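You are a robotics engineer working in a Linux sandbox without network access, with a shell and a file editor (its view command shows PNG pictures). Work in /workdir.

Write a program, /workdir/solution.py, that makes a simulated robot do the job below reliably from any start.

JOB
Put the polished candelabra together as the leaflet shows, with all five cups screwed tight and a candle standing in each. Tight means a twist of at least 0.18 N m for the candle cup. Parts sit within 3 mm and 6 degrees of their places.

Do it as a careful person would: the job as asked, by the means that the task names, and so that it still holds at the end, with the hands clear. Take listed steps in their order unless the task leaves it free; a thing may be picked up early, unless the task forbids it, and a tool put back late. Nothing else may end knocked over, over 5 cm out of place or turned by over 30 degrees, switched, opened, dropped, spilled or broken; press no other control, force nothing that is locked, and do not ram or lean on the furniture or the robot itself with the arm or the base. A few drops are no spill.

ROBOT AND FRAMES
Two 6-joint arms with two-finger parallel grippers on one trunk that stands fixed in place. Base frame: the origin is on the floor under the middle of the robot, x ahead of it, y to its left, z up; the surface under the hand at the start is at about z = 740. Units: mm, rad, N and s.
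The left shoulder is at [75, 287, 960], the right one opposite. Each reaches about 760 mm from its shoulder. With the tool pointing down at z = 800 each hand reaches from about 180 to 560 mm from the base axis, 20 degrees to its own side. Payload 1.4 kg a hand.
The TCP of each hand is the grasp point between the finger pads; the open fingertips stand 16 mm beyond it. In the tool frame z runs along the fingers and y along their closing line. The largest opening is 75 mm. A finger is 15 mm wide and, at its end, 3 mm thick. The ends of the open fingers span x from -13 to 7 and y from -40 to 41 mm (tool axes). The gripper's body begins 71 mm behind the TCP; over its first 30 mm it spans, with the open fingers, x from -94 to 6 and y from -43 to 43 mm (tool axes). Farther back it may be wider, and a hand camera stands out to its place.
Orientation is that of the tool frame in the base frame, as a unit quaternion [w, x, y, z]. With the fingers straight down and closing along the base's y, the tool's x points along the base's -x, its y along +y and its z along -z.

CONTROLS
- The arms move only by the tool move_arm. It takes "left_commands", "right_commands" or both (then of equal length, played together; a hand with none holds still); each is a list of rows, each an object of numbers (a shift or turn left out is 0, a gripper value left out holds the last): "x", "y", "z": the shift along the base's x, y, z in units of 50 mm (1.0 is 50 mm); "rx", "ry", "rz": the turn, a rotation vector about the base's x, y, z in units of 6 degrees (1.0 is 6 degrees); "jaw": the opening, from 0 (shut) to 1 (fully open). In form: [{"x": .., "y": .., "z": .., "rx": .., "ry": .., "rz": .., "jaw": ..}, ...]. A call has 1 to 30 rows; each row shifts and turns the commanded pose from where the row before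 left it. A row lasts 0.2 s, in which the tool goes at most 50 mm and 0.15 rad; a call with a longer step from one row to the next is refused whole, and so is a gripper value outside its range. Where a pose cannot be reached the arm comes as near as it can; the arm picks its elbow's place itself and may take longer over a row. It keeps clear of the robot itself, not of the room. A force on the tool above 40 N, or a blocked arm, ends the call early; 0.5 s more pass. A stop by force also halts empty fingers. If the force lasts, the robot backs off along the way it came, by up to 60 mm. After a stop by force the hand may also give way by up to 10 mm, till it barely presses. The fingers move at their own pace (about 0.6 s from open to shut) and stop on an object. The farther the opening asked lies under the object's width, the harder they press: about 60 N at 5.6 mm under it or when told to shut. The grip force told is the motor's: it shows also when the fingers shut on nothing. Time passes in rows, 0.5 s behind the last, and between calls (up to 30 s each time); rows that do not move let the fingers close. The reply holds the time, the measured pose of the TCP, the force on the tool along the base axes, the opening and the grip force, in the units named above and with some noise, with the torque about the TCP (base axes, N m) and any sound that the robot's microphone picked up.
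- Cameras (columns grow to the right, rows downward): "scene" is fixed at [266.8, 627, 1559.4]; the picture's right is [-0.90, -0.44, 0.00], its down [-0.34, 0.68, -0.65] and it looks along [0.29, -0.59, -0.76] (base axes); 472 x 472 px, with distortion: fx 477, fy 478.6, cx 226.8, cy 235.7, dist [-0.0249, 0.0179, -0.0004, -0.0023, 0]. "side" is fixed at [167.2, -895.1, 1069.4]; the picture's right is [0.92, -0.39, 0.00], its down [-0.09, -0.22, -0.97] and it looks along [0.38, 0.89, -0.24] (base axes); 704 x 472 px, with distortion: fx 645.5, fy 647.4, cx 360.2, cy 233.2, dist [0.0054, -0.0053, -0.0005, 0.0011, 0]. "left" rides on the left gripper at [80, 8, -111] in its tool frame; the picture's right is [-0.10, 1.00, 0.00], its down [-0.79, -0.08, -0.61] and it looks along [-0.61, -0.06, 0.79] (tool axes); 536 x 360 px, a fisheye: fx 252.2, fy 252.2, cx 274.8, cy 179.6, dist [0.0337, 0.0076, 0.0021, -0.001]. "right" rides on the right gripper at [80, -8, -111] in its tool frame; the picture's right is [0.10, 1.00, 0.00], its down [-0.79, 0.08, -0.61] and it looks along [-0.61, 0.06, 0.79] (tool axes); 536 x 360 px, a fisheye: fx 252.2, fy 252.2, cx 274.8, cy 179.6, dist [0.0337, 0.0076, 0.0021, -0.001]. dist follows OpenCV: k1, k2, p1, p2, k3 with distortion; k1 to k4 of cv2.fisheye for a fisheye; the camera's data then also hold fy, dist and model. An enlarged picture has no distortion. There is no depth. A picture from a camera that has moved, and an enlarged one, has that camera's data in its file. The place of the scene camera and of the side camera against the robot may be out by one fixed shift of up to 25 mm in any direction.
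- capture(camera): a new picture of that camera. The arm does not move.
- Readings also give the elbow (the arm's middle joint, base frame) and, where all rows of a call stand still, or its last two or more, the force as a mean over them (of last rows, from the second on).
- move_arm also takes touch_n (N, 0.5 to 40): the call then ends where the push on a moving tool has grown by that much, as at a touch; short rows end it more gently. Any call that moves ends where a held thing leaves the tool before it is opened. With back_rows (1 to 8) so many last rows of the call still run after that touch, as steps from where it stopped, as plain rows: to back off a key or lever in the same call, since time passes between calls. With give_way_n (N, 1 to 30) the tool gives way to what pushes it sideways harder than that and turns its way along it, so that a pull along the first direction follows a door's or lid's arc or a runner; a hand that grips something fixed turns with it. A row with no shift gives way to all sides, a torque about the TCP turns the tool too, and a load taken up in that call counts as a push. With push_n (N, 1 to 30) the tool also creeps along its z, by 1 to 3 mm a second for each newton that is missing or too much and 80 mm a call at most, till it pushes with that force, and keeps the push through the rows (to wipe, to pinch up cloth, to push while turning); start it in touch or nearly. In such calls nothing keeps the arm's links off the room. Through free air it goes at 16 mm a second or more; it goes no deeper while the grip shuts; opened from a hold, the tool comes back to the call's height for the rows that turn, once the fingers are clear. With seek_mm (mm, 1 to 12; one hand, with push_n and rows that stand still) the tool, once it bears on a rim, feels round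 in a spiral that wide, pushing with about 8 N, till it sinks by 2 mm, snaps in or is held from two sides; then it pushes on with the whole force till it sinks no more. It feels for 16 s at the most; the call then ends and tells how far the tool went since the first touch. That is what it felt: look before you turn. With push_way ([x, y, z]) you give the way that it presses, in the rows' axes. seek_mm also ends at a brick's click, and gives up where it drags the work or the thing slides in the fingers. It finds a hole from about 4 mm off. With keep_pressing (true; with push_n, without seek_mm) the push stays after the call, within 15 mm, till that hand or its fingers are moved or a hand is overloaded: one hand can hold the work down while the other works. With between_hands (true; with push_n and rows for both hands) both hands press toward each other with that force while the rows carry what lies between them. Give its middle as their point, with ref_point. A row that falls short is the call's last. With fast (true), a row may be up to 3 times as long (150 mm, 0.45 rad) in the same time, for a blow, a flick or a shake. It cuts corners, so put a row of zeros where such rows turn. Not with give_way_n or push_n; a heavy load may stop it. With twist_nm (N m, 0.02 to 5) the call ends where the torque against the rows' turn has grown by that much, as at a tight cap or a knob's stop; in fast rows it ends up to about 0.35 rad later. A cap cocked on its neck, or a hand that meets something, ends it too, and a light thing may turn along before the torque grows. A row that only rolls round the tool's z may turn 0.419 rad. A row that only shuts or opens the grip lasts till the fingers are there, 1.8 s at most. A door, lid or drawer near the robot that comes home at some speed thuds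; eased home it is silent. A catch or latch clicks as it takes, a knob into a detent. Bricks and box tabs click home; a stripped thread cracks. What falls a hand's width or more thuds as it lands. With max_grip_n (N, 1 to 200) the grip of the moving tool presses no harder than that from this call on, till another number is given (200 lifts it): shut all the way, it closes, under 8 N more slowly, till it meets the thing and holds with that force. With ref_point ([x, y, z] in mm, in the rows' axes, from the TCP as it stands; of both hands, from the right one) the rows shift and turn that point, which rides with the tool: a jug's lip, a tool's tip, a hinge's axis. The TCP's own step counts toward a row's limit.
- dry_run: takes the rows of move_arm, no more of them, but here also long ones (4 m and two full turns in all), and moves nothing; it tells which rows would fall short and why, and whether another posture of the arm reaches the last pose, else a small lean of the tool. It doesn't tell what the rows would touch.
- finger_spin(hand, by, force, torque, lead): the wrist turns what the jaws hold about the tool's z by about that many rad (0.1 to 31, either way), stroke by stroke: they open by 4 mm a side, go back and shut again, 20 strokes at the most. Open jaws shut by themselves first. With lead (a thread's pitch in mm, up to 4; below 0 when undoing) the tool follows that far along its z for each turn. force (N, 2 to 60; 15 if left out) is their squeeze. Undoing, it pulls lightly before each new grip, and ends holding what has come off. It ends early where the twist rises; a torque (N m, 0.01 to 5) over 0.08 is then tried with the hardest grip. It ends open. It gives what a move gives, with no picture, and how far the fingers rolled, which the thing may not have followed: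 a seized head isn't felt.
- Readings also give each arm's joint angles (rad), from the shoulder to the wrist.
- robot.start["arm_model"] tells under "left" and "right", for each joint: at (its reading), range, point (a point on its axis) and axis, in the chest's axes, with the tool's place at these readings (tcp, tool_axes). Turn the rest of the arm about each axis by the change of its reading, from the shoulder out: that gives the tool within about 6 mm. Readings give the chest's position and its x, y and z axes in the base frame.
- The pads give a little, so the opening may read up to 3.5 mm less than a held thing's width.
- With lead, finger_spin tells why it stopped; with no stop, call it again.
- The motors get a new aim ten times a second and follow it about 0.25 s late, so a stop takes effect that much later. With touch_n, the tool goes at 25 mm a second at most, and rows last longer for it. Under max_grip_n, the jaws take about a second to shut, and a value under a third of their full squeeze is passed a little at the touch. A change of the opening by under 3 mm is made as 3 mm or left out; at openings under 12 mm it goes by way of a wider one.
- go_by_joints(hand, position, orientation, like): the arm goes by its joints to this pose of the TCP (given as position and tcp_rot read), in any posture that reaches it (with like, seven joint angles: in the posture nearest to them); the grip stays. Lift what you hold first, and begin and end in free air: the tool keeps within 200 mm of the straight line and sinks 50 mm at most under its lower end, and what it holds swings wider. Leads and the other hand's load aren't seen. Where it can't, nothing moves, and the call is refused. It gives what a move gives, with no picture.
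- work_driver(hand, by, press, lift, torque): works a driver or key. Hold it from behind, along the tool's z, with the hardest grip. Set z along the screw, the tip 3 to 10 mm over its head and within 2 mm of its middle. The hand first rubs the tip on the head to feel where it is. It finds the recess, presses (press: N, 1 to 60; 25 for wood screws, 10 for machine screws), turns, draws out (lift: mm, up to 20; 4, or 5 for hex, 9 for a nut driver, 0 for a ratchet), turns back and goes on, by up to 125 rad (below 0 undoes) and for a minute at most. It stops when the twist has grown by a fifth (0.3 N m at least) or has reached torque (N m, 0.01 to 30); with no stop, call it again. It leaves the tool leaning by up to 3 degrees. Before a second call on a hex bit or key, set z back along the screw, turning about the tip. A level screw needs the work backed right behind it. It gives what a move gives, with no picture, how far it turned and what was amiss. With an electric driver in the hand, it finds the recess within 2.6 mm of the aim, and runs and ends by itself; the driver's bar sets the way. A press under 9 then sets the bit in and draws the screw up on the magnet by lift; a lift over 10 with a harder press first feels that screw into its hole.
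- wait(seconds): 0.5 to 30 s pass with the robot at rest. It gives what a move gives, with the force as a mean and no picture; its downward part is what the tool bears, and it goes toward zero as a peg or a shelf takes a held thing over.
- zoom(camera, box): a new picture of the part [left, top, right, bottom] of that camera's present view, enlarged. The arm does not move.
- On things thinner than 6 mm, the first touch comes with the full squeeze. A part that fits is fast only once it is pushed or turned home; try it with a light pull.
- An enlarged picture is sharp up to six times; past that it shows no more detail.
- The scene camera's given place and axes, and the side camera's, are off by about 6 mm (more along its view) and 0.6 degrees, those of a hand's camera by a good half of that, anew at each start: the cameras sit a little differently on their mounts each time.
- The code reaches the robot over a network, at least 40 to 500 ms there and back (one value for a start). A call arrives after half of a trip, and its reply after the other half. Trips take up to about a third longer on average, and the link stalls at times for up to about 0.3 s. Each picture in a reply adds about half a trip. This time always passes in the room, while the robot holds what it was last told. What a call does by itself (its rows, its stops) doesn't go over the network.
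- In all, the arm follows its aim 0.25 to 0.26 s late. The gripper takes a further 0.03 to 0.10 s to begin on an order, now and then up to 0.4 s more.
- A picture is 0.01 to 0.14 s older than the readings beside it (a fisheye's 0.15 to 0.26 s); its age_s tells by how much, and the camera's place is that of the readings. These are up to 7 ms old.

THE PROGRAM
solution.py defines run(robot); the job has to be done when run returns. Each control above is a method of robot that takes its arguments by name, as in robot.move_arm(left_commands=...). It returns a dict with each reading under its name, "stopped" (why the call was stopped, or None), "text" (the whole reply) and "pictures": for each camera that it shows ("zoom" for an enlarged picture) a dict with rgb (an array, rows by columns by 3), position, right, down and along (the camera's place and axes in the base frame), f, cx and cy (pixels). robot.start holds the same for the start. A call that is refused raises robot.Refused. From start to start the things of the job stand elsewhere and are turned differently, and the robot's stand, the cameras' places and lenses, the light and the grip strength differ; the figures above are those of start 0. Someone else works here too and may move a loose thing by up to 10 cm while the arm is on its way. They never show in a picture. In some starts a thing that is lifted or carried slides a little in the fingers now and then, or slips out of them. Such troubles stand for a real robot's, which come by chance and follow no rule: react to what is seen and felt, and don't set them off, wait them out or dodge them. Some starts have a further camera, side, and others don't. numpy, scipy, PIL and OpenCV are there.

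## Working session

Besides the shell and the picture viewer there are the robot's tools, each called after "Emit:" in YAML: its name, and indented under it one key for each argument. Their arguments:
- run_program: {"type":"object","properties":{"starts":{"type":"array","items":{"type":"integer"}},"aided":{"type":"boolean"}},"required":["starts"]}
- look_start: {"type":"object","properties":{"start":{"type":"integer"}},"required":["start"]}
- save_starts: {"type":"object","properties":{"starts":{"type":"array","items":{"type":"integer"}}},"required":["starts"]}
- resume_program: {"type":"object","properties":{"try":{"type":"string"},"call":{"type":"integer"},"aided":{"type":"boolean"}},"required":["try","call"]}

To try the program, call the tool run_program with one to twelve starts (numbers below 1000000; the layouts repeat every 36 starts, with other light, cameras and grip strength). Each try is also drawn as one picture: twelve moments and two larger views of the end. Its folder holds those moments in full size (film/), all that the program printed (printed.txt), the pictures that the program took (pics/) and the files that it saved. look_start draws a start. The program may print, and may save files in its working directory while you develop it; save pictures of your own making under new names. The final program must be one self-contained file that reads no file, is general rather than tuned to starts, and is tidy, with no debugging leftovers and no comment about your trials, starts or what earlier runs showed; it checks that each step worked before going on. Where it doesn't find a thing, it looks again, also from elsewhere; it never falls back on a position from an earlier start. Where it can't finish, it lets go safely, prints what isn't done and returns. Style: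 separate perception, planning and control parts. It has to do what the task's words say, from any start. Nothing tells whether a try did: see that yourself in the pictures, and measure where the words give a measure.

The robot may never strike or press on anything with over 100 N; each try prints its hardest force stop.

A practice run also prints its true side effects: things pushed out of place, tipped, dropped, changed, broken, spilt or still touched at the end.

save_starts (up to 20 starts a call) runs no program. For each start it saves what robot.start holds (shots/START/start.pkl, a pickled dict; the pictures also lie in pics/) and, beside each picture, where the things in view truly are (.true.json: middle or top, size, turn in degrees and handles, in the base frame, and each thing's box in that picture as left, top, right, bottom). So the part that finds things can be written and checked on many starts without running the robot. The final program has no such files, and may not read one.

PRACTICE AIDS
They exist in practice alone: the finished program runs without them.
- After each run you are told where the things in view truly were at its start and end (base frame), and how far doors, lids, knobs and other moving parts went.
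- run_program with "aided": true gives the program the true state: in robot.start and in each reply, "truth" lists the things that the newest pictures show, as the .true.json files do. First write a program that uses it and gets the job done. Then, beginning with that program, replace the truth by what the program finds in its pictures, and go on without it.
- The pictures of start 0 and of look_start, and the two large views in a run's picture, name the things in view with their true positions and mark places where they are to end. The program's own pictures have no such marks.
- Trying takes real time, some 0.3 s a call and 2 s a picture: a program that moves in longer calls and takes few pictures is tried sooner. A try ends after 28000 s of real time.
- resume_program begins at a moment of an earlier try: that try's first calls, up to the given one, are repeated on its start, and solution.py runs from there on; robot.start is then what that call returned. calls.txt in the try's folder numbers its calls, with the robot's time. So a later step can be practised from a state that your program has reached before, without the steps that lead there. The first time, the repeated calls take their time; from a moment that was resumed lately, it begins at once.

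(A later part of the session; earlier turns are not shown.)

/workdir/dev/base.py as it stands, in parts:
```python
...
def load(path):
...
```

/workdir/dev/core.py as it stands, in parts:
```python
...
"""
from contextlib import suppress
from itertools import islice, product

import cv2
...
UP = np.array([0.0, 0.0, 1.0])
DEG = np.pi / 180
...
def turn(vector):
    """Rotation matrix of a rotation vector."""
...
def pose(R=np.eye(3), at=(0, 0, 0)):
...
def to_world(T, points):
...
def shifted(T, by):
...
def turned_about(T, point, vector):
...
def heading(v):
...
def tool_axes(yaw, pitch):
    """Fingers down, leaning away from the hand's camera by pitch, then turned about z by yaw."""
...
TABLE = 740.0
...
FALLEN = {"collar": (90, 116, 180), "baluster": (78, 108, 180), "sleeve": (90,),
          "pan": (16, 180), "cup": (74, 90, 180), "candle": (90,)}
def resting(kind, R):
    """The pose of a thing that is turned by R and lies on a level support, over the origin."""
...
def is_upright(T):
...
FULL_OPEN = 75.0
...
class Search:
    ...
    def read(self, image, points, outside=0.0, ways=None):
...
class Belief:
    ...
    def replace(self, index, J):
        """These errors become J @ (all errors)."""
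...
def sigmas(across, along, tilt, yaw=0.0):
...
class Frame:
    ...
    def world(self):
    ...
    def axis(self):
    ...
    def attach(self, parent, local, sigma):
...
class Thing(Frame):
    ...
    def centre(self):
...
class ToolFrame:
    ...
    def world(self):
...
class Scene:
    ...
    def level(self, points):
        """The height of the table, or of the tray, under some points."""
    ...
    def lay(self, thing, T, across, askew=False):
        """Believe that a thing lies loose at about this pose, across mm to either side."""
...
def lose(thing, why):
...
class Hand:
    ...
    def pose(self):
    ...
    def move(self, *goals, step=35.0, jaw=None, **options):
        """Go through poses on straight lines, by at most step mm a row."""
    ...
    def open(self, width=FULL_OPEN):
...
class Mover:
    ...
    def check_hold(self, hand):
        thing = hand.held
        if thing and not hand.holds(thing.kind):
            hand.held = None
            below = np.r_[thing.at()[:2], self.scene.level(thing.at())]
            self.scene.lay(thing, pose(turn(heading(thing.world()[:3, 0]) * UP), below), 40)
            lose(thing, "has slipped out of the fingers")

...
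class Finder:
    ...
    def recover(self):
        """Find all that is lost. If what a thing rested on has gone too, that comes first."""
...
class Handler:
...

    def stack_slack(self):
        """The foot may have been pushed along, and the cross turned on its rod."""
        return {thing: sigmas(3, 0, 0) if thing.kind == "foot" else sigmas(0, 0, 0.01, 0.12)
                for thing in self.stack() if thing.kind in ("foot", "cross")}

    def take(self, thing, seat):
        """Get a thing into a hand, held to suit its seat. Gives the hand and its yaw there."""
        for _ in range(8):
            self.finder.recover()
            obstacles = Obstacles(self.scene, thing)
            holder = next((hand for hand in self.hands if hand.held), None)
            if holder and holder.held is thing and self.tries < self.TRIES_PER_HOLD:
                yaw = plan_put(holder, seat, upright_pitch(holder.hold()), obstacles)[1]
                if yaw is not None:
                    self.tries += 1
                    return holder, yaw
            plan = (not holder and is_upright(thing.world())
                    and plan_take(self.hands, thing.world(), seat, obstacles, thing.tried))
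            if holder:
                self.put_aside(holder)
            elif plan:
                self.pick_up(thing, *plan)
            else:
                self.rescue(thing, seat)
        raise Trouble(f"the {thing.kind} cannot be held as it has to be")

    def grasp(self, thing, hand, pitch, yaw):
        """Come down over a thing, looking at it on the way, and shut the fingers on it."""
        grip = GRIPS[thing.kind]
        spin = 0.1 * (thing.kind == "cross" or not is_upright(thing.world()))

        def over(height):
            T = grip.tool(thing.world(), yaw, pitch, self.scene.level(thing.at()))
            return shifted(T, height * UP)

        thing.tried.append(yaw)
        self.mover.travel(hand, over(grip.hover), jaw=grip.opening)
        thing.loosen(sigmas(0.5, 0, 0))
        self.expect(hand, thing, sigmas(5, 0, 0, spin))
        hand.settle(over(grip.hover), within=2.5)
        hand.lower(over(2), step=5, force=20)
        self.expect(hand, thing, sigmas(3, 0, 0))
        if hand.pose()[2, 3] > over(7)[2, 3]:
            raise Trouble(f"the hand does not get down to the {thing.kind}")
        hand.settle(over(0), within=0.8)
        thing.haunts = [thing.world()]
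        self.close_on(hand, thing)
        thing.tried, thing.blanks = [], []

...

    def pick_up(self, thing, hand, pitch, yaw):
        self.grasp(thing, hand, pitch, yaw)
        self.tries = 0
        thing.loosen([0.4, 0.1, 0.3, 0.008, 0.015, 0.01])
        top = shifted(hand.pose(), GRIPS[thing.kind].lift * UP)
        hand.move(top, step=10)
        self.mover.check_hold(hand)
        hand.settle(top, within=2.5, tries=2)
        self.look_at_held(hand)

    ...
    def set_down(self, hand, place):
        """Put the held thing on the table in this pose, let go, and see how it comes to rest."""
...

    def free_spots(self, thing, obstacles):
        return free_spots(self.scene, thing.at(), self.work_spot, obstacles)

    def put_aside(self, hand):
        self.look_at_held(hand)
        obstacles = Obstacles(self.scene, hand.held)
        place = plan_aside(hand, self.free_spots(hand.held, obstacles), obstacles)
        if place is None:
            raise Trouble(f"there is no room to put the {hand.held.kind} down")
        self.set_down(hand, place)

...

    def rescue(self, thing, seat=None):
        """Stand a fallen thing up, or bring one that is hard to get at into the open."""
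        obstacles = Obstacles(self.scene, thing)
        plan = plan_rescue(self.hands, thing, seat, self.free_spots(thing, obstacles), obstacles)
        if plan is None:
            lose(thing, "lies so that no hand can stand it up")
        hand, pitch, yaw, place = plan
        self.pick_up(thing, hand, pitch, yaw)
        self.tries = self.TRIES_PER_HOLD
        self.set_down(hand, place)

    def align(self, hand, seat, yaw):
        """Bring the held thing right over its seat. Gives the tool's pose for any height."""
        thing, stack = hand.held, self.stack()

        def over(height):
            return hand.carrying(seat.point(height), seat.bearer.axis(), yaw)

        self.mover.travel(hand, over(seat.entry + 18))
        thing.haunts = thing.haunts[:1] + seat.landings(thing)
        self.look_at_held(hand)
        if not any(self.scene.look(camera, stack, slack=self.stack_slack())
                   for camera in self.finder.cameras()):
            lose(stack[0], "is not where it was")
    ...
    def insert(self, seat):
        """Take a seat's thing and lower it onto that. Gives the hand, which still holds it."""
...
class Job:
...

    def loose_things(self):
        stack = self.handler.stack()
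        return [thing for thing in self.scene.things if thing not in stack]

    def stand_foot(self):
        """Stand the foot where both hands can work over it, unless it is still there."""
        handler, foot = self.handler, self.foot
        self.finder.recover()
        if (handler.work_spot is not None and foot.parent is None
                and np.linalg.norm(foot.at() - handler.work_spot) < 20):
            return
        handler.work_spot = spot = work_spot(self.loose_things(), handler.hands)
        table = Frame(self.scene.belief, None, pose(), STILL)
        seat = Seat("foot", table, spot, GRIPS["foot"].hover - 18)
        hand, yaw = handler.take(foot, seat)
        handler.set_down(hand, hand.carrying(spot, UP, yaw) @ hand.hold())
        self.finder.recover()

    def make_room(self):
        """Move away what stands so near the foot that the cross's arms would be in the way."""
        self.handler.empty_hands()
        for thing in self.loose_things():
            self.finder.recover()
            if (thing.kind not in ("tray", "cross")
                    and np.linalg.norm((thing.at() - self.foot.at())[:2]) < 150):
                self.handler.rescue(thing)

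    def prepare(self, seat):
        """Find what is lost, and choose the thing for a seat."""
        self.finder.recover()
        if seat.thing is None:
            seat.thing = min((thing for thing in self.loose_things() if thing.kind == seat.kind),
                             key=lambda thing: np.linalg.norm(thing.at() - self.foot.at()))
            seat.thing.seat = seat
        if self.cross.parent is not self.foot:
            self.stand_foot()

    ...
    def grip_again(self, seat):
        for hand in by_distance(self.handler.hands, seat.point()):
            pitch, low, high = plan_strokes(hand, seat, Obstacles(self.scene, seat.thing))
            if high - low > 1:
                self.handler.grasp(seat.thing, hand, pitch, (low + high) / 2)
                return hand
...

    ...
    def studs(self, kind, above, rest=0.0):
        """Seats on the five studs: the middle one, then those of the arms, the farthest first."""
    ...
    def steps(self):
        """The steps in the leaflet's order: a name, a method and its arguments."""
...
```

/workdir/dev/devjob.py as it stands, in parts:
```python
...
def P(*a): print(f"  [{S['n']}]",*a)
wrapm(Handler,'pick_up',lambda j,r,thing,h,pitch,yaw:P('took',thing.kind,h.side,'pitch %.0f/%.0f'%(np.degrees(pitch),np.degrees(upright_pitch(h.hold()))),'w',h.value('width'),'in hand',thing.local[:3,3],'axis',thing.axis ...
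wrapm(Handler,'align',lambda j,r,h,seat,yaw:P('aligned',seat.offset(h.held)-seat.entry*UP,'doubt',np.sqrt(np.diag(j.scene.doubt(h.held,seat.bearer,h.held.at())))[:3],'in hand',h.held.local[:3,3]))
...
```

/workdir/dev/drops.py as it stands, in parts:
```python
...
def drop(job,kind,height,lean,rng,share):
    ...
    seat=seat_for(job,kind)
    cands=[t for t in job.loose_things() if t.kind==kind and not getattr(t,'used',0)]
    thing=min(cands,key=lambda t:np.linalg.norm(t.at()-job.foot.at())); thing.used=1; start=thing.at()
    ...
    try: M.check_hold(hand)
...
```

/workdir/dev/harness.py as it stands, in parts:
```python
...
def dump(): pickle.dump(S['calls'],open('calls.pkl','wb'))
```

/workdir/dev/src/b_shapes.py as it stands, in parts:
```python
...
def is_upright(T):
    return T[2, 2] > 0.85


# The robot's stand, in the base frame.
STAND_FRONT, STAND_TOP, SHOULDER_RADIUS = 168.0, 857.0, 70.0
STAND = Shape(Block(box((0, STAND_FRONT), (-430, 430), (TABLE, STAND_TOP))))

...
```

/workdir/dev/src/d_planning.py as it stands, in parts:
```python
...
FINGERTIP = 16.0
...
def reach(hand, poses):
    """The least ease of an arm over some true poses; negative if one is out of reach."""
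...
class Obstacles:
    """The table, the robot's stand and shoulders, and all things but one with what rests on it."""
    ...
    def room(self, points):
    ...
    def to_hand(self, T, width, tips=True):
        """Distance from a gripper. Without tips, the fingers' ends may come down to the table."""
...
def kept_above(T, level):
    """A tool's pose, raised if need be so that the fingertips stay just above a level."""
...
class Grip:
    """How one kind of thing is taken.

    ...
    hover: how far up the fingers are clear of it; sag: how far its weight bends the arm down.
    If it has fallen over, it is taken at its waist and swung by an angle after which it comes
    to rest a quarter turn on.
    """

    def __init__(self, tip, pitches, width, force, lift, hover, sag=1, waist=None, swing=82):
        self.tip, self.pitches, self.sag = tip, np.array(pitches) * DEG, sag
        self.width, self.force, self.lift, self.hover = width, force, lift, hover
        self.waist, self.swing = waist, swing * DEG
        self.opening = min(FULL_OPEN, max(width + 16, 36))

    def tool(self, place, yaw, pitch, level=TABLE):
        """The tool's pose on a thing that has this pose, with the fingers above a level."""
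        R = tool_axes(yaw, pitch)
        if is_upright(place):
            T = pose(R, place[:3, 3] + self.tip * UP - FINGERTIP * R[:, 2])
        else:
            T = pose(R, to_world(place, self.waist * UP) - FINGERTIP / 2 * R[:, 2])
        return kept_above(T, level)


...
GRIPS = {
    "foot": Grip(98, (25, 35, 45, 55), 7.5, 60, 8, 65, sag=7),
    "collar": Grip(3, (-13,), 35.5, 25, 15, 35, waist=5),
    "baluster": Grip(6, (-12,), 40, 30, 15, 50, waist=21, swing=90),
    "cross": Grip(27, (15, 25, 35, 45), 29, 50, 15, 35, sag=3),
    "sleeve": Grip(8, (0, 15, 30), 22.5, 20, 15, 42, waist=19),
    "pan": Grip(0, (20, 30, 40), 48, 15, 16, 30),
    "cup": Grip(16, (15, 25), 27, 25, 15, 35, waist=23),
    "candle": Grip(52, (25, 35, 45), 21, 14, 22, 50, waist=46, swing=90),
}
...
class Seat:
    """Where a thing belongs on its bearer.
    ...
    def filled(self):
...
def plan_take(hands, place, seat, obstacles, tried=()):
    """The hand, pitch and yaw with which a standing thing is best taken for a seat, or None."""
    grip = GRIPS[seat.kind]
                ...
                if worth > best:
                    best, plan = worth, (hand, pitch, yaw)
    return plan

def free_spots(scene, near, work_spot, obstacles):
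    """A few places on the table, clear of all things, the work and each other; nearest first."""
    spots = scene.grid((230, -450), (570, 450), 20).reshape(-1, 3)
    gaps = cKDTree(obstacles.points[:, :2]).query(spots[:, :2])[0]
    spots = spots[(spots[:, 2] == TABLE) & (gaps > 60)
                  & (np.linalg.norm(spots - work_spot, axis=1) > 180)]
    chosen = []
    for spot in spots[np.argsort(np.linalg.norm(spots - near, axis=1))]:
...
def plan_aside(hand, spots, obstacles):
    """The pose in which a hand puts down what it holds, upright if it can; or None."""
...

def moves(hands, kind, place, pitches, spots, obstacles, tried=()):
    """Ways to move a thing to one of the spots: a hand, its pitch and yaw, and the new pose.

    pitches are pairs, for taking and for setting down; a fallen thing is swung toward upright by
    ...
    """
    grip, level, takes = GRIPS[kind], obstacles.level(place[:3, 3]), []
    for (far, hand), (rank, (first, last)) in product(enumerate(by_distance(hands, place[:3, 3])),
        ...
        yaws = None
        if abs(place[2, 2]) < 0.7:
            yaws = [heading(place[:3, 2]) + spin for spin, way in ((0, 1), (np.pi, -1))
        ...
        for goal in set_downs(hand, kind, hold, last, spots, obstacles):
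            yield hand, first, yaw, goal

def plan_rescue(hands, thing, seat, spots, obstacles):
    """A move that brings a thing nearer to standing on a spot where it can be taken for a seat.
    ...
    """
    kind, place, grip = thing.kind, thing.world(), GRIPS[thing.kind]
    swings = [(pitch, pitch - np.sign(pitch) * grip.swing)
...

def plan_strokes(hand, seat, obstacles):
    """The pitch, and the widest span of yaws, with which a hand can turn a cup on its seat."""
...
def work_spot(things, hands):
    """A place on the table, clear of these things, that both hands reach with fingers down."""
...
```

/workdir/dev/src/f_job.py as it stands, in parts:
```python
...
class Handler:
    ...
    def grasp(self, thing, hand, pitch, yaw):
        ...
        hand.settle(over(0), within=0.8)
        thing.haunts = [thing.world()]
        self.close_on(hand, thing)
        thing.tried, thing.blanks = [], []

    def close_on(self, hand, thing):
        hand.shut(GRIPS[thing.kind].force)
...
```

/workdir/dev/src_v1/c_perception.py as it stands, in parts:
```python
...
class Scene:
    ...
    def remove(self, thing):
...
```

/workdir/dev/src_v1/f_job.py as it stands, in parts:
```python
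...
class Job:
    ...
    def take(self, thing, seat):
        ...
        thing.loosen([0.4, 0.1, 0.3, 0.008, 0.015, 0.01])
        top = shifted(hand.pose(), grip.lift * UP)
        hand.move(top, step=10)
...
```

```bash
cd /workdir; cp -r dev/src dev/src_ctx7_backup
python3 - <<'EOF'
import re
p='/workdir/dev/src/d_planning.py'; s=open(p).read()
def rep(a,b,cnt=1):
    global s
    assert s.count(a)==cnt,(a,s.count(a)); s=s.replace(a,b)
rep('''    If it has fallen over, it is taken at its waist and swung by an angle after which it comes
    to rest a quarter turn on.
    """

    def __init__(self, tip, pitches, width, force, lift, hover, sag=1, waist=None, swing=82):
        self.tip, self.pitches, self.sag = tip, np.array(pitches) * DEG, sag
        self.width, self.force, self.lift, self.hover = width, force, lift, hover
        self.waist, self.swing = waist, swing * DEG
        self.opening = min(FULL_OPEN, max(width + 16, 36))
''','''    If it has fallen over, it is taken at one of its waists and swung by an angle after which it
    comes to rest a quarter turn on.
    """

    def __init__(self, tip, pitches, width, force, lift, hover, sag=1, waists=(), swing=82):
        self.tip, self.pitches, self.sag = tip, np.array(pitches) * DEG, sag
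        self.width, self.force, self.lift, self.hover = width, force, lift, hover
        self.waists, self.swing = waists, swing * DEG
        self.opening = min(FULL_OPEN, max(width + 16, 36))

    def variants(self, place):
        """The grips for a thing in this pose: the usual one first, then those for tight places."""
        tips = [self.tip] if is_upright(place) else self.waists
        for opening, tip in product((self.opening, self.width + 7), tips):
            grip = copy(self)
            grip.opening, grip.tip = opening, tip
            yield grip
''')
rep('''        R = tool_axes(yaw, pitch)
        if is_upright(place):
            T = pose(R, place[:3, 3] + self.tip * UP - FINGERTIP * R[:, 2])
        else:
            T = pose(R, to_world(place, self.waist * UP) - FINGERTIP / 2 * R[:, 2])
        return kept_above(T, level)
''','''        R = tool_axes(yaw, pitch)
        short = FINGERTIP if is_upright(place) else FINGERTIP / 2
        return kept_above(pose(R, to_world(place, self.tip * UP) - short * R[:, 2]), level)
''')
rep('waist=5)','waists=(5,))')
rep('waist=21, swing=90','waists=(21,), swing=90')
rep('waist=19)','waists=(19, 26, 10))')
rep('"pan": Grip(0, (20, 30, 40), 48, 15, 16, 30),','"pan": Grip(0, (20, 30, 40), 48, 15, 16, 30, waists=(6,), swing=90),')
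rep('waist=23)','waists=(23, 30, 17))')
rep('waist=46, swing=90','waists=(46, 60, 30, 72, 16), swing=90')
rep('''    """The hand, pitch and yaw with which a standing thing is best taken for a seat, or None."""''',
    '''    """The hand, grip, pitch and yaw with which to take a standing thing for a seat, or None."""''')
rep("best, plan = worth, (hand, pitch, yaw)","best, plan = worth, (hand, grip, pitch, yaw)")
rep('''def free_spots(scene, near, work_spot, obstacles):
    """A few places on the table, clear of all things, the work and each other; nearest first."""
''','''def free_spots(scene, near, shunned, obstacles):
    """A few places on the table, clear of all things and far from some points; nearest first."""
''')
rep('''    spots = spots[(spots[:, 2] == TABLE) & (gaps > 60)
                  & (np.linalg.norm(spots - work_spot, axis=1) > 180)]
''','''    spots = spots[(spots[:, 2] == TABLE) & (gaps > 60) & (cKDTree(shunned).query(spots)[0] > 180)]
''')
rep('''def moves(hands, kind, place, pitches, spots, obstacles, tried=()):
    """Ways to move a thing to one of the spots: a hand, its pitch and yaw, and the new pose.
''','''def moves(hands, kind, grip, place, pitches, spots, obstacles, tried=()):
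    """Ways to move a thing to one of the spots: hand, grip, pitch and yaw, and the new pose.
''')
rep("grip, level, takes = GRIPS[kind], obstacles.level(place[:3, 3]), []","level, takes = obstacles.level(place[:3, 3]), []")
rep("yield hand, first, yaw, goal","yield hand, grip, first, yaw, goal")
a=s.index("    kind, place, grip = thing.kind, thing.world(), GRIPS[thing.kind]"); b=s.index("def plan_strokes")
s=s[:a]+'''    kind, place = thing.kind, thing.world()
    swings = [(pitch, pitch - np.sign(pitch) * GRIPS[kind].swing)
              for pitch in np.array([50, -28, 44, -36]) * DEG]
    carries = [(pitch, pitch) for pitch in np.array([15, 0, 30, 45, -13]) * DEG]

    def swung(grip, start, tried=()):
        return next(moves(hands, kind, grip, start, swings, spots, obstacles, tried), None)

    def serves(goal):
        if is_upright(goal):
            return seat is None or plan_take(hands, goal, seat, obstacles)
        return swung(next(GRIPS[kind].variants(goal)), goal)

    for grip in GRIPS[kind].variants(place):
        carried = moves(hands, kind, grip, place, carries, spots, obstacles, thing.tried)
        plan = (not is_upright(place) and swung(grip, place, thing.tried)
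                or next((move for move in islice(carried, 24) if serves(move[-1])), None))
        if plan:
            return plan
    return None


'''+s[b:]
open(p,'w').write(s)

p='/workdir/dev/src/a_geometry.py'; s=open(p).read()
rep("from contextlib import suppress\n","from contextlib import suppress\nfrom copy import copy\n")
open(p,'w').write(s)

p='/workdir/dev/src/f_job.py'; s=open(p).read()
rep('''    def grasp(self, thing, hand, pitch, yaw):
        """Come down over a thing, looking at it on the way, and shut the fingers on it."""
        grip = GRIPS[thing.kind]
''','''    def grasp(self, thing, hand, grip, pitch, yaw):
        """Come down over a thing, looking at it on the way, and shut the fingers on it."""
''')
rep('''    def pick_up(self, thing, hand, pitch, yaw):
        self.grasp(thing, hand, pitch, yaw)
''','''    def pick_up(self, thing, hand, grip, pitch, yaw):
        self.grasp(thing, hand, grip, pitch, yaw)
''')
rep("top = shifted(hand.pose(), GRIPS[thing.kind].lift * UP)","top = shifted(hand.pose(), grip.lift * UP)")
rep('''    def free_spots(self, thing, obstacles):
        return free_spots(self.scene, thing.at(), self.work_spot, obstacles)

''','')
rep('''        place = plan_aside(hand, self.free_spots(hand.held, obstacles), obstacles)
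''','''        spots = free_spots(self.scene, hand.held.at(), [self.work_spot], obstacles)
        place = plan_aside(hand, spots, obstacles)
''')
a=s.index("    def rescue(self, thing, seat=None):"); b=s.index("    def align(self")
s=s[:a]+'''    def rescue(self, thing, seat=None):
        """Stand a fallen thing up, or bring one that is hard to get at into the open.

        If no hand can get at it, the nearest thing that may be in the way is moved instead.
        """
        if not (self.shift(thing, seat, [self.work_spot])
                or any(self.shift(other, None, [self.work_spot, thing.at()])
                       for other in self.around(thing, 110))):
            lose(thing, "lies so that no hand can stand it up")

    def shift(self, thing, seat, shunned):
        """Move a thing to a free spot far from some points. Tells if there was a way to."""
        obstacles = Obstacles(self.scene, thing)
        spots = free_spots(self.scene, thing.at(), shunned, obstacles)
        plan = plan_rescue(self.hands, thing, seat, spots, obstacles)
        if plan:
            *take, place = plan
            self.pick_up(thing, *take)
            self.tries = self.TRIES_PER_HOLD
            self.set_down(take[0], place)
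        return plan is not None

'''+s[b:]
rep('''    def stack_slack(self):''','''    def loose_things(self):
        stack = self.stack()
        return [thing for thing in self.scene.things if thing not in stack]

    def around(self, thing, within):
        """The small loose things that are within so many mm of a thing, the nearest first."""
        gaps = {other: np.linalg.norm((other.centre() - thing.centre())[:2])
                for other in self.loose_things()
                if other is not thing and other.kind not in ("tray", "cross")}
        return sorted((other for other in gaps if gaps[other] < within), key=gaps.get)

    def stack_slack(self):''')
rep('''    def loose_things(self):
        stack = self.handler.stack()
        return [thing for thing in self.scene.things if thing not in stack]

''','')
rep("work_spot(self.loose_things(), handler.hands)","work_spot(handler.loose_things(), handler.hands)")
rep('''        for thing in self.loose_things():
            self.finder.recover()
            if (thing.kind not in ("tray", "cross")
                    and np.linalg.norm((thing.at() - self.foot.at())[:2]) < 150):
                self.handler.rescue(thing)
''','''        self.finder.recover()
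        for thing in self.handler.around(self.foot, 150):
            self.handler.rescue(thing)
            self.finder.recover()
''')
rep('''            seat.thing = min((thing for thing in self.loose_things() if thing.kind == seat.kind),
                             key=lambda thing: np.linalg.norm(thing.at() - self.foot.at()))
''','''            seat.thing = min((t for t in self.handler.loose_things() if t.kind == seat.kind),
                             key=lambda thing: np.linalg.norm(thing.at() - self.foot.at()))
''')
rep("self.handler.grasp(seat.thing, hand, pitch, (low + high) / 2)","self.handler.grasp(seat.thing, hand, GRIPS[\"cup\"], pitch, (low + high) / 2)")
open(p,'w').write(s)
EOF
sed -i 's/lambda j,r,thing,h,pitch,yaw:P(/lambda j,r,thing,h,grip,pitch,yaw:P(/; s/wrapm(Handler,.rescue.,before=lambda j,t,\*a:P(.RESCUE.,t.kind,t.at(),t.axis()))/wrapm(Handler,"shift",lambda j,r,t,*a:r or P("NO PLAN",t.kind),before=lambda j,t,*a:P("RESCUE",t.kind,t.at(),t.axis()))/' dev/devjob.py
sed -i 's/job.loose_things()/job.handler.loose_things()/' dev/drops.py
python3 dev/build.py; grep -n "shift\"" dev/devjob.py | cut -c1-150
cat > dev/mc.py <<'EOF'
"dev: how often is there a plan for a thing that lies somewhere along its way?"
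import sys,pickle,time; sys.path.insert(0,'/workdir/dev')
import numpy as np, core
from core import *
np.set_printoptions(precision=2,suppress=True,linewidth=200)
def seat_of(job,kind):
    for name,f,*a in job.steps():
        if a and a[0].kind==kind: return a[0]
def anyseat(job,kind):
    s=[x for n,x in job.dev_seats.items() if x.kind==kind and not x.filled()]
    if s: return s[0]
    if kind=='candle': return Seat('candle',job.foot,157*UP,22)
    return job.studs(kind,0 if kind=='pan' else 3)[0]
def plan(job,thing,seat,extra=[]):
    H=job.handler; ob=Obstacles(job.scene,thing)
    return plan_rescue(H.hands,thing,seat,free_spots(job.scene,thing.at(),[H.work_spot]+extra,ob),ob)
def verdict(job,thing,seat):
    H=job.handler; all_=list(job.scene.things); moved=0
    try:
        while True:
            p=(is_upright(thing.world()) and plan_take(H.hands,thing.world(),seat,Obstacles(job.scene,thing))) or plan(job,thing,seat)
            if p:
                g0=next(GRIPS[thing.kind].variants(thing.world()))
                return ('usual' if (p[1].tip,p[1].opening)==(g0.tip,g0.opening) else 'variant') if not moved else 'moved%d'%moved
            o=next((o for o in H.around(thing,110) if plan(job,o,None,[thing.at()])),None)
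            if o is None: return 'NONE'
            job.scene.things.remove(o); moved+=1
    finally: job.scene.things[:]=all_
def sample(job,thing,rng,home):
    ob=Obstacles(job.scene,thing); kind=thing.kind
    while True:
        at=home+rng.uniform(0,1.1)*(job.foot.at()-home)+rng.normal(size=3)*35; at[2]=job.scene.level(at)
        tilt=rng.choice([t for t in FALLEN[kind] if t>40])
        T=shifted(resting(kind,turn(rng.uniform(0,7)*UP)@turn([0,tilt*DEG,0])),at); c=to_world(T,thing.shape.cloud)
        if ob.tree.query(c)[0].min()>2.5 and ob.room(c)>-0.5 and np.linalg.norm((at-job.foot.at())[:2])>58: return T
if __name__=='__main__':
    rng=np.random.default_rng(int(sys.argv[1])); tot={}
    for run in sys.argv[2:]:
        for ck,kind in (('pan2','pan'),('cup1','cup'),('cup3','cup'),('candle1','candle'),('candle3','candle')):
            job,n=pickle.load(open(f'/workdir/runs/{run}/ck_{ck}.pkl','rb'))
            thing=min((t for t in job.handler.loose_things() if t.kind==kind),key=lambda t:np.linalg.norm(t.at()-job.foot.at())); home=thing.at().copy(); seat=anyseat(job,kind)
            for k in range(6):
                T=sample(job,thing,rng,home); job.scene.lay(thing,T,1); t0=time.time(); v=verdict(job,thing,seat); tot.setdefault(kind,[]).append(v)
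                if v not in('usual',) or time.time()-t0>3: print(run,ck,v,'%.1fs'%(time.time()-t0),thing.centre(),thing.axis(),'r=%.0f'%np.linalg.norm((thing.centre()-job.foot.at())[:2]),flush=True)
    for k,v in tot.items(): print(k,{x:v.count(x) for x in sorted(set(v))})
EOF
cat > /tmp/t1.py <<'EOF'
import sys; sys.path.insert(0,'/workdir/dev')
from mc import *
for run,ck,kind in (('029_start55','trouble19','cup'),('029_start56','trouble18','candle'),('029_start59','trouble12','pan')):
    job,n=pickle.load(open(f'/workdir/runs/{run}/ck_{ck}.pkl','rb'))
    thing=[t for t in job.scene.things if t.kind==kind and not is_upright(t.world())][0]; thing.lost=False
    t0=time.time(); print(run,verdict(job,thing,thing.seat),time.time()-t0); p=plan(job,thing,thing.seat)
    if p: print(p[0].side,p[1].tip,p[1].opening,np.degrees(p[2:4]),p[4][:3,2:].T)
EOF
timeout 300 python3 /tmp/t1.py
```

```text
18:wrapm(Handler,"shift",lambda j,r,t,*a:r or P("NO PLAN",t.kind),before=lambda j,t,*a:P("RESCUE",t.kind,t.at(),t.axis()))
029_start55 variant 1.1102395057678223
right 17 34 [45.   16.89] [[   0.54    0.84   -0.  ]
 [ 280.26 -265.14  755.11]]
029_start56 variant 0.3620326519012451
right 30 37 [15.   18.28] [[   0.9    -0.43   -0.01]
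 [ 311.09 -231.7   751.33]]
029_start59 usual 1.2257678508758545
left 6 64 [ 50.   -66.43] [[ -0.4   -0.92   0.  ]
 [471.8  -25.87 768.43]]
```

```bash
cd /workdir; (timeout 550 python3 dev/mc.py 1 028_start18 028_start19 028_start20 > /tmp/mc1.txt 2>&1 &); timeout 550 python3 dev/mc.py 2 028_start21 028_start23 028_start24 > /tmp/mc2.txt 2>&1; sleep 20; cat /tmp/mc1.txt /tmp/mc2.txt | cut -c1-130 | head -90
```

```text
028_start18 candle1 variant 0.3s [ 418.75 -211.65  760.5 ] [-0.8  0.6  0. ] r=225
028_start18 candle1 variant 0.4s [ 440.67 -171.38  760.5 ] [1.   0.06 0.  ] r=211
028_start18 candle3 variant 0.7s [ 363.81 -157.75  760.5 ] [0.77 0.63 0.  ] r=148
028_start18 candle3 NONE 3.4s [ 276.93 -115.58  750.5 ] [0.91 0.4  0.  ] r=79
028_start19 pan2 usual 3.5s [ 432.25 -239.68  754.5 ] [-0.  0. -1.] r=296
028_start19 pan2 usual 3.4s [ 428.09 -183.45  754.5 ] [ 0.  0. -1.] r=247
028_start19 cup1 variant 1.2s [288.   -82.87 754.96] [0.11 0.95 0.28] r=96
028_start19 cup1 NONE 1.0s [314.27 -85.73 755.  ] [1.   0.05 0.  ] r=105
028_start19 cup3 NONE 0.8s [311.83 -95.33 754.96] [0.96 0.1  0.28] r=113
028_start19 candle1 NONE 3.3s [355.22  -4.26 750.5 ] [0.6 0.8 0. ] r=81
028_start19 candle1 NONE 3.0s [205.51  33.49 750.5 ] [ 0.16 -0.99  0.  ] r=74
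028_start19 candle1 NONE 2.9s [354.33 -14.96 750.5 ] [0.49 0.87 0.  ] r=83
028_start19 candle1 variant 1.9s [298.41 -82.16 750.5 ] [0.15 0.99 0.  ] r=97
028_start19 candle3 NONE 2.6s [401.85 -22.3  750.5 ] [1. 0. 0.] r=130
028_start19 candle3 variant 0.3s [ 490.45 -202.67  760.5 ] [ 0.32 -0.95  0.  ] r=303
028_start20 pan2 usual 3.0s [ 461.17 -193.96  754.5 ] [ 0.  0. -1.] r=257
028_start20 pan2 usual 3.2s [387.68  70.26 744.5 ] [-0. -0. -1.] r=127
028_start20 cup1 NONE 1.5s [338.07 -75.99 755.  ] [-1.   -0.06  0.  ] r=88
028_start20 cup1 NONE 1.5s [379.11 -59.78 755.  ] [-0.99 -0.11  0.  ] r=108
028_start20 cup3 variant 0.3s [ 376.62 -201.05  755.  ] [-0.02 -1.    0.  ] r=215
028_start20 candle1 variant 1.4s [394.65 -34.56 750.5 ] [-0.9  -0.43  0.  ] r=113
028_start20 candle1 NONE 2.1s [327.99 -90.43 750.5 ] [0.93 0.38 0.  ] r=95
028_start20 candle1 usual 3.3s [405.01  -5.86 750.5 ] [-0.67 -0.74  0.  ] r=119
028_start20 candle1 NONE 2.8s [340.64  58.62 750.5 ] [-0.88  0.48  0.  ] r=85
028_start20 candle3 variant 0.3s [ 545.99 -210.38  760.5 ] [-0.21 -0.98  0.  ] r=331
028_start20 candle3 NONE 11.1s [399.13 -15.99 750.5 ] [-0.96  0.28  0.  ] r=114
028_start20 candle3 variant 0.2s [ 541.6  -151.13  760.5 ] [-0.48  0.88  0.  ] r=294
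pan {'usual': 18}
cup {'NONE': 4, 'usual': 30, 'variant': 2}
candle {'NONE': 8, 'usual': 20, 'variant': 8}
028_start21 pan2 usual 3.3s [ 385.94 -173.86  754.5 ] [ 0. -0. -1.] r=233
028_start21 pan2 usual 3.4s [ 397.96 -173.54  754.5 ] [ 0.  0. -1.] r=239
028_start21 pan2 usual 3.1s [ 380.6  -169.38  754.5 ] [-0. -0. -1.] r=227
028_start21 pan2 usual 5.5s [279.21 -70.18 744.5 ] [ 0.  0. -1.] r=101
028_start21 cup1 NONE 1.7s [344.39  38.36 754.96] [-0.01 -0.96  0.28] r=70
028_start21 cup3 NONE 2.1s [248.92 -62.09 754.96] [0.39 0.88 0.28] r=96
028_start21 candle1 NONE 3.6s [283.31 102.31 750.5 ] [-0.94  0.34  0.  ] r=72
028_start21 candle1 NONE 2.3s [438.87 -31.14 750.5 ] [-0.98  0.18  0.  ] r=177
028_start21 candle1 variant 1.3s [331.82 -21.83 750.5 ] [-0.65 -0.76  0.  ] r=79
028_start21 candle1 NONE 2.2s [372.56  28.8  750.5 ] [0.15 0.99 0.  ] r=99
028_start21 candle3 NONE 3.5s [352.2  16.8 750.5] [0.09 1.   0.  ] r=80
028_start23 pan2 variant 5.9s [ 521.67 -290.78  754.5 ] [-0.  0. -1.] r=372
028_start23 candle1 variant 0.5s [399.67 -72.44 750.5 ] [0.02 1.   0.  ] r=131
028_start23 candle1 NONE 1.6s [479.1  -26.12 750.5 ] [-0.97 -0.22  0.  ] r=191
028_start23 candle1 NONE 1.8s [438.11 -33.55 750.5 ] [-0.93 -0.38  0.  ] r=152
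028_start23 candle1 NONE 1.7s [304.84 104.85 750.5 ] [-1.   -0.02  0.  ] r=106
028_start23 candle3 NONE 1.5s [370.62 -65.25 750.5 ] [-0.68 -0.74  0.  ] r=104
028_start23 candle3 variant 1.2s [241.14 -53.3  750.5 ] [ 0.58 -0.81  0.  ] r=72
028_start24 pan2 NONE 4.2s [202.82 -37.04 744.5 ] [ 0. -0. -1.] r=103
028_start24 cup1 variant 9.9s [344.78 -15.51 758.  ] [-0. -0. -1.] r=74
028_start24 candle1 variant 0.4s [ 440.87 -106.18  760.5 ] [ 0.4  -0.92  0.  ] r=206
pan {'NONE': 1, 'usual': 16, 'variant': 1}
cup {'NONE': 2, 'usual': 33, 'variant': 1}
candle {'NONE': 8, 'usual': 24, 'variant': 4}
```

```bash
cd /workdir; for r in runs/02[4578]_start*; do case $r in *027_start117|*027_start112) continue;; esac; echo "$r: $(grep -A40 -E "slipped out" $r/log.txt | grep -E "slipped out|FOUND|FIND" | head -6 | sed 's/TROUBLE Trouble//; s/has slipped out of the fingers//; s/  */ /g' | cut -c1-80 | tr '\n' '|')"; done | cut -c1-420
```

```text
runs/024_start44:  [87] ('the collar ')| [89] FIND collar [312.43 102.83 740. ]| [98] FOUND collar [350.77 97.62 740. ] [-0. 0. 1.] |
runs/024_start45: 
runs/024_start46: 
runs/024_start47: 
runs/024_start48: 
runs/024_start49: 
runs/024_start50: 
runs/024_start51:  [165] ('the sleeve ')| [167] FIND sleeve [354.46 176.01 740. ]| [171] FOUND sleeve [376.73 229.93 740.9 ] [-0.03 -0. 1. ] |
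runs/025_start52:  [668] ('the cup ')| [670] FIND cup [ 350.2 -350.29 750. ]| [677] FOUND cup [ 351.31 -352.74 750. ] [-0. 0. 1.] |
runs/025_start53: 
runs/025_start72: 
runs/025_start73: 
runs/025_start75:  [231] ('the pan ')| [233] FIND pan [ 474.8 -180.88 750. ]| [238] FOUND pan [ 555.64 -230.06 750. ] [-0. 0. 1.] |
runs/025_start77:  [323] ('the pan ')| [325] FIND pan [ 288.87 -184.08 740. ]| [330] FOUND pan [ 273.68 -215.88 740. ] [-0. 0. 1.] |
runs/027_start114:  [197] ('the sleeve ')| [199] FIND sleeve [313.55 247.85 740. ]| [205] FOUND sleeve [342.64 131.53 750.55] [-0.39 0.92 -0.01] |
runs/027_start115: 
runs/027_start74: 
runs/027_start76: 
runs/028_start18:  [107] ('the baluster ')| [109] FIND baluster [366.29 215.88 740. ]| [116] FOUND baluster [369.35 238.14 740. ] [ 0. -0. 1.] | [343] ('the pan ')| [345] FIND pan [ 409.29 -129.24 750. ]| [369] FOUND pan [ 427.93 -176.26 753.9 ] [-0.17 0.3 0.94] |
runs/028_start19: 
runs/028_start20:  [479] ('the cup ')| [481] FIND cup [ 443.5 -235.14 750. ]| [488] FOUND cup [ 442.58 -235.23 750. ] [0. 0. 1.] |
runs/028_start21: 
runs/028_start22:  [243] ('the pan ')| [245] FIND pan [ 496.59 -177.3 750. ]| [250] FOUND pan [ 568.38 -204.1 750. ] [ 0. -0. 1.] | [591] ('the cup ')| [593] FIND cup [ 277.78 -120.9 740. ]|
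runs/028_start23: 
runs/028_start24: 
runs/028_start25:  [311] ('the pan ')| [313] FIND pan [ 418.03 -243.12 750. ]| [317] FOUND pan [ 418.45 -242.89 758.35] [-0. -0. 1.] |
```

```bash
cd /workdir; cat > /tmp/mc_collect.py <<'EOF'
import sys; sys.path.insert(0,'/workdir/dev')
from mc import *
rng=np.random.default_rng(int(sys.argv[1])); out=[]; tot={}
for run in sys.argv[2:]:
    for ck,kind in (('cup1','cup'),('cup2','cup'),('cup4','cup'),('candle1','candle'),('candle3','candle'),('candle4','candle')):
        job,n=pickle.load(open(f'/workdir/runs/{run}/ck_{ck}.pkl','rb'))
        thing=min((t for t in job.handler.loose_things() if t.kind==kind),key=lambda t:np.linalg.norm(t.at()-job.foot.at())); home=thing.at().copy(); seat=anyseat(job,kind); idx=job.scene.things.index(thing)
        for k in range(10):
            T=sample(job,thing,rng,home); job.scene.lay(thing,T,1); v=verdict(job,thing,seat); tot.setdefault(kind,[]).append(v)
            if v=='NONE': out.append((run,ck,idx,T))
for k,v in tot.items(): print(k,{x:v.count(x) for x in sorted(set(v))})
pickle.dump(out,open(f'/tmp/none{sys.argv[1]}.pkl','wb'))
EOF
(timeout 560 python3 /tmp/mc_collect.py 1 028_start18 028_start19 028_start20 > /tmp/mc1.txt 2>&1 &); timeout 560 python3 /tmp/mc_collect.py 2 028_start21 028_start23 028_start24 > /tmp/mc2.txt 2>&1; sleep 30; cat /tmp/mc1.txt /tmp/mc2.txt | cut -c1-130 | head
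```

```text
cup {'NONE': 8, 'usual': 80, 'variant': 2}
candle {'NONE': 10, 'usual': 60, 'variant': 20}
cup {'NONE': 14, 'usual': 68, 'variant': 8}
candle {'NONE': 10, 'usual': 63, 'variant': 17}
```

```bash
cd /workdir; cat > /tmp/mc_try.py <<'EOF'
import sys; sys.path.insert(0,'/workdir/dev')
from mc import *
cases=pickle.load(open('/tmp/none1.pkl','rb'))+pickle.load(open('/tmp/none2.pkl','rb'))
def can(job,thing,pitches,waists,offs,gapmin=1.5,along=False):
    ob=Obstacles(job.scene,thing); place=thing.world(); g=copy(GRIPS[thing.kind]); g.opening=g.width+7+3*(len(offs)>1); level=ob.level(place[:3,3])
    for off,w,p,spin,hand in product(offs,waists,pitches,(0,np.pi),job.handler.hands):
        g.tip=w; T=g.tool(place,heading(place[:3,2])+spin+off*DEG,p*DEG,ob.level(to_world(place,w*UP)))
        way=-T[:3,2] if along else UP
        poses=[shifted(T,h*way) for h in (0,g.hover/2,g.hover)]
        if all(ob.to_hand(X,g.opening,tips=False)>gapmin for X in poses) and reach(hand,poses[::-2])>0.03: return True
    return False
tot={}
for run,ck,idx,T in cases:
    job,n=pickle.load(open(f'/workdir/runs/{run}/ck_{ck}.pkl','rb')); thing=job.scene.things[idx]; job.scene.lay(thing,T,1); k=thing.kind
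    P0=(15,0,30,45,-13); P1=P0+(52,38,22,8,-22,-28); W0=GRIPS[k].waists; W1=W0+((8,80,38,53) if k=='candle' else (8,34))
    r=[can(job,thing,P0,W0,(0,)),can(job,thing,P1,W0,(0,)),can(job,thing,P0,W1,(0,)),can(job,thing,P0,W0,(0,20,-20)),can(job,thing,P0,W0,(0,20,-20,35,-35)),can(job,thing,P0,W0,(0,),along=True),can(job,thing,P1,W1,(0,20,-20,35,-35)), k=='cup' and can(job,thing,P0,(18,),(90,))]
    tot.setdefault(k,[]).append(r); print(k,ck,''.join('X' if x else '.' for x in r),thing.centre(),thing.axis(),'r=%.0f'%np.linalg.norm((thing.centre()-job.foot.at())[:2]),flush=True)
for k,v in tot.items(): print(k,len(v),np.sum(v,0))
EOF
timeout 560 python3 /tmp/mc_try.py | cut -c1-100
```

```text
cup cup1 ........ [358.36 -41.17 755.  ] [-0.38  0.92  0.  ] r=79
cup cup1 ........ [366.67 -31.58 755.  ] [ 0.07 -1.    0.  ] r=88
cup cup2 ........ [206.5  -53.45 754.96] [0.14 0.95 0.28] r=75
cup cup2 ...XX.XX [ 295.64 -188.83  754.96] [0.83 0.48 0.28] r=154
candle candle1 ........ [354.72 -39.77 750.5 ] [0.37 0.93 0.  ] r=76
candle candle4 ...XXXX. [ 296.51 -130.88  750.5 ] [ 0.73 -0.68  0.  ] r=96
cup cup1 ........ [208.28 -18.51 758.  ] [-0. -0. -1.] r=76
cup cup4 ........ [207.64 -30.11 754.96] [0.89 0.36 0.28] r=81
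cup cup4 ....X.X. [322.18 -54.66 755.  ] [-0.34 -0.94  0.  ] r=81
candle candle3 ........ [329.55  63.3  750.5 ] [-0.88  0.48  0.  ] r=74
cup cup2 .......X [247.72 -88.15 754.96] [0.75 0.6  0.28] r=91
candle candle1 ......X. [349.51  51.41 750.5 ] [-0.53  0.85  0.  ] r=86
candle candle1 ......X. [352.32 -36.75 750.5 ] [0.57 0.82 0.  ] r=73
candle candle1 ....X.X. [374.73 -36.04 750.5 ] [0.1  0.99 0.  ] r=94
candle candle3 ......X. [335.12 -67.84 750.5 ] [-0.49 -0.87  0.  ] r=79
candle candle4 .XX.X.X. [349.23 -88.57 750.5 ] [0.3  0.95 0.  ] r=104
candle candle4 ....X.X. [379.96 -51.96 750.5 ] [-0.99 -0.12  0.  ] r=105
candle candle4 ....X.X. [278.39  85.45 750.5 ] [-0.84  0.55  0.  ] r=92
cup cup1 ...XX.XX [394.27  41.75 755.  ] [ 0.05 -1.    0.  ] r=120
cup cup1 ........ [343.58  41.36 755.  ] [0.36 0.93 0.  ] r=70
cup cup2 ........ [264.63 -45.92 758.  ] [ 0. -0. -1.] r=77
cup cup4 ...XX.X. [216.52 -67.23 755.  ] [-0.1 -1.   0. ] r=114
cup cup4 ....X.X. [263.83 -59.22 755.  ] [-0.75 -0.66  0.  ] r=91
candle candle1 ...XX.X. [308.59 -37.17 750.5 ] [0.78 0.63 0.  ] r=77
candle candle4 ....X.X. [273.78 -71.21 750.5 ] [-0.98 -0.2   0.  ] r=102
candle candle4 ...XX.X. [380.28  56.19 750.5 ] [0.06 1.   0.  ] r=109
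cup cup2 ....X.X. [320.91 -69.09 755.  ] [0.96 0.29 0.  ] r=75
cup cup2 ..XXXXX. [334.45 -68.28 754.96] [0.49 0.82 0.28] r=81
cup cup2 ....X.XX [332.79 -86.4  754.96] [-0.96 -0.03  0.28] r=96
candle candle1 ...XX.X. [440.28 -40.68 750.5 ] [-0.97 -0.23  0.  ] r=156
candle candle1 .XXXX.X. [345.87 -75.88 750.5 ] [0.06 1.   0.  ] r=94
candle candle4 ........ [317.45 -72.43 750.5 ] [0.96 0.28 0.  ] r=77
candle candle4 ....X.X. [373.94 -65.92 750.5 ] [1.   0.03 0.  ] r=107
cup cup1 ...XX.X. [315.68 -47.92 755.  ] [-0.79 -0.62  0.  ] r=81
cup cup1 .X..X.XX [375.38 -44.2  764.96] [-0.51 -0.82  0.28] r=116
cup cup1 ........ [341.26 -25.4  754.96] [-0.95 -0.13  0.28] r=78
cup cup1 ...XX.X. [313.93 -48.85 755.  ] [0.92 0.4  0.  ] r=82
cup cup4 ......XX [317.06 -44.66 754.96] [ 0.83 -0.48  0.28] r=79
cup cup4 ...XX.X. [250.78 -44.07 754.96] [ 0.72 -0.64  0.28] r=78
candle candle1 ....X.X. [266.04 -72.41 750.5 ] [0.96 0.28 0.  ] r=101
candle candle3 ........ [312.99 -51.83 750.5 ] [-1.   -0.08  0.  ] r=84
candle candle4 ......X. [290.73 -68.99 750.5 ] [1.   0.07 0.  ] r=96
cup 22 [ 0  1  1  7 12  1 13  6]
candle 20 [ 0  2  2  5 12  1 16  0]
```

```bash
cd /workdir; cat > /tmp/mc_home.py <<'EOF'
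import sys; sys.path.insert(0,'/workdir/dev')
from mc import *
rng=np.random.default_rng(int(sys.argv[1])); tot={}
def sample(job,thing,rng,home):
    ob=Obstacles(job.scene,thing); kind=thing.kind
    while True:
        at=home+rng.normal(size=3)*50; at[2]=job.scene.level(at)
        tilt=rng.choice([0]+[t for t in FALLEN[kind] if t>40])
        T=shifted(resting(kind,turn(rng.uniform(0,7)*UP)@turn([0,tilt*DEG,0])),at); c=to_world(T,thing.shape.cloud)
        if ob.tree.query(c)[0].min()>2.5 and ob.room(c)>-0.5 and np.linalg.norm((at-job.foot.at())[:2])>58: return T
for run in sys.argv[2:]:
    for ck,kind in (('sleeve','pan'),('pan2','pan'),('pan5','cup'),('cup2','cup'),('cup5','candle'),('candle2','candle')):
        job,n=pickle.load(open(f'/workdir/runs/{run}/ck_{ck}.pkl','rb'))
        thing=min((t for t in job.handler.loose_things() if t.kind==kind),key=lambda t:np.linalg.norm(t.at()-job.foot.at())); home=thing.at().copy(); seat=anyseat(job,kind)
        for k in range(10):
            T=sample(job,thing,rng,home); job.scene.lay(thing,T,1); v=verdict(job,thing,seat); tot.setdefault(kind,[]).append(v)
            if v not in('usual','variant'): print(run,ck,v,thing.centre(),thing.axis(),'r=%.0f'%np.linalg.norm((thing.centre()-job.foot.at())[:2]),flush=True)
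for k,v in tot.items(): print(k,{x:v.count(x) for x in sorted(set(v))})
EOF
(timeout 560 python3 /tmp/mc_home.py 1 028_start18 028_start19 028_start20 > /tmp/mc1.txt 2>&1 &); timeout 560 python3 /tmp/mc_home.py 2 028_start21 028_start23 028_start24 > /tmp/mc2.txt 2>&1; sleep 30; cat /tmp/mc1.txt /tmp/mc2.txt | cut -c1-110 | head -50
```

```text
028_start18 sleeve moved1 [ 473.67 -173.44  754.5 ] [ 0.  0. -1.] r=238
028_start18 sleeve moved1 [ 474.27 -165.09  754.5 ] [0. 0. 1.] r=234
028_start18 cup5 NONE [612.85 -77.4  750.5 ] [ 0.27 -0.96  0.  ] r=337
028_start19 cup2 moved1 [ 376.05 -309.64  765.  ] [ 0.73 -0.69  0.  ] r=337
028_start19 candle2 NONE [ 600.4  -155.58  750.5 ] [ 0.27 -0.96  0.  ] r=365
028_start20 pan2 moved1 [ 554.32 -247.28  754.5 ] [-0. -0. -1.] r=361
028_start20 pan2 moved1 [ 477.67 -265.69  754.5 ] [ 0.  0. -1.] r=323
028_start20 cup5 NONE [641.22 -58.81 750.5 ] [0.16 0.99 0.  ] r=359
028_start20 candle2 NONE [ 658.96 -237.02  750.5 ] [-0.08 -1.    0.  ] r=439
pan {'moved1': 4, 'usual': 54, 'variant': 2}
cup {'moved1': 1, 'usual': 57, 'variant': 2}
candle {'NONE': 4, 'usual': 55, 'variant': 1}
028_start21 sleeve moved1 [ 462.64 -184.45  754.5 ] [0. 0. 1.] r=286
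028_start21 pan2 moved1 [ 445.71 -242.93  754.5 ] [0. 0. 1.] r=323
028_start21 pan2 moved1 [ 373.51 -309.39  754.5 ] [-0.  0. -1.] r=355
028_start21 pan5 moved1 [ 336.44 -166.54  764.96] [0.94 0.2  0.28] r=207
028_start21 pan5 moved1 [ 333.39 -167.4   765.  ] [0.96 0.29 0.  ] r=207
028_start23 sleeve moved2 [ 702.08 -158.76  744.5 ] [-0. -0. -1.] r=441
028_start23 pan2 moved1 [ 517.8  -352.48  754.5 ] [-0. -0. -1.] r=420
028_start23 candle2 NONE [ 717.78 -170.91  783.  ] [0. 0. 1.] r=461
028_start23 candle2 NONE [ 700.2  -176.93  750.5 ] [-0.1 -1.   0. ] r=447
028_start24 pan5 NONE [491.01 -46.18 754.96] [-0.91  0.31  0.28] r=220
028_start24 cup2 moved1 [ 454.72 -220.2   764.96] [-0.16 -0.95  0.28] r=300
028_start24 cup5 moved1 [ 448.42 -116.14  760.5 ] [ 0.88 -0.47  0.  ] r=218
pan {'moved1': 4, 'moved2': 1, 'usual': 52, 'variant': 3}
cup {'NONE': 1, 'moved1': 3, 'usual': 54, 'variant': 2}
candle {'NONE': 2, 'moved1': 1, 'usual': 54, 'variant': 3}
```

```bash
cd /workdir; python3 - <<'EOF'
p='/workdir/dev/src/d_planning.py'; s=open(p).read()
def rep(a,b,cnt=1):
    global s
    assert s.count(a)==cnt,(a,s.count(a)); s=s.replace(a,b)
rep('''        self.opening = min(FULL_OPEN, max(width + 16, 36))

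    def variants(self, place):
        """The grips for a thing in this pose: the usual one first, then those for tight places."""
        tips = [self.tip] if is_upright(place) else self.waists
        for opening, tip in product((self.opening, self.width + 7), tips):
            grip = copy(self)
            grip.opening, grip.tip = opening, tip
            yield grip
''','''        self.opening, self.slant = max(width + 16, 36), 0.0

    def variants(self, place):
        """The grips for a thing in this pose: the usual one first, then those for tight places."""
        ways = [(self.opening, 0), (self.width + 7, 0)]
        if is_lying(place):
            ways += [(self.width + 7 + abs(slant) / 2, slant) for slant in (20, -20, 35, -35)]
        for (opening, slant), tip in product(ways, [self.tip] if is_upright(place) else self.waists):
            grip = copy(self)
            grip.opening, grip.slant, grip.tip = opening, slant * DEG, tip
            yield grip

    def squared(self, place):
        """The pose into which the fingers turn a thing when they shut on it at their slant."""
        return turned_about(place, to_world(place, self.tip * UP), self.slant * UP)
''')
rep("    level, takes = obstacles.level(place[:3, 3]), []\n","    place, level, takes = grip.squared(place), obstacles.level(place[:3, 3]), []\n")
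rep("if abs(place[2, 2]) < 0.7:","if is_lying(place):")
open(p,'w').write(s)
p='/workdir/dev/src/b_shapes.py'; s=open(p).read()
rep('''    return T[2, 2] > 0.85
''','''    return T[2, 2] > 0.85


def is_lying(T):
    return abs(T[2, 2]) < 0.7
''')
open(p,'w').write(s)
p='/workdir/dev/src/f_job.py'; s=open(p).read()
rep('''        thing.haunts = [thing.world()]
        self.close_on(hand, thing)
''','''        thing.haunts = [thing.world()]
        if grip.slant:
            thing.attach(None, grip.squared(thing.world()), sigmas(2, 1, 0.03, 0.1))
        self.close_on(hand, thing)
''')
open(p,'w').write(s)
EOF
python3 dev/build.py; awk 'length>100{print FILENAME": "FNR}' dev/src/*.py
cat > /tmp/mc_try.py <<'EOF'
import sys; sys.path.insert(0,'/workdir/dev')
from mc import *
cases=pickle.load(open('/tmp/none%s.pkl'%sys.argv[1],'rb'))
tot={}; worst=0
for run,ck,idx,T in cases:
    job,n=pickle.load(open(f'/workdir/runs/{run}/ck_{ck}.pkl','rb')); thing=job.scene.things[idx]; job.scene.lay(thing,T,1); k=thing.kind
    t0=time.time(); v=verdict(job,thing,anyseat(job,k)); tot.setdefault(k,[]).append(v); worst=max(worst,time.time()-t0)
for k,v in tot.items(): print(k,{x:v.count(x) for x in sorted(set(v))},worst)
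EOF
(timeout 500 python3 /tmp/mc_try.py 1 > /tmp/mc1.txt 2>&1 &); timeout 500 python3 /tmp/mc_try.py 2; sleep 5; cat /tmp/mc1.txt
```

```text
dev/src/d_planning.py: 226
cup {'NONE': 4, 'variant': 10} 23.763493061065674
candle {'NONE': 3, 'variant': 7} 23.763493061065674
```

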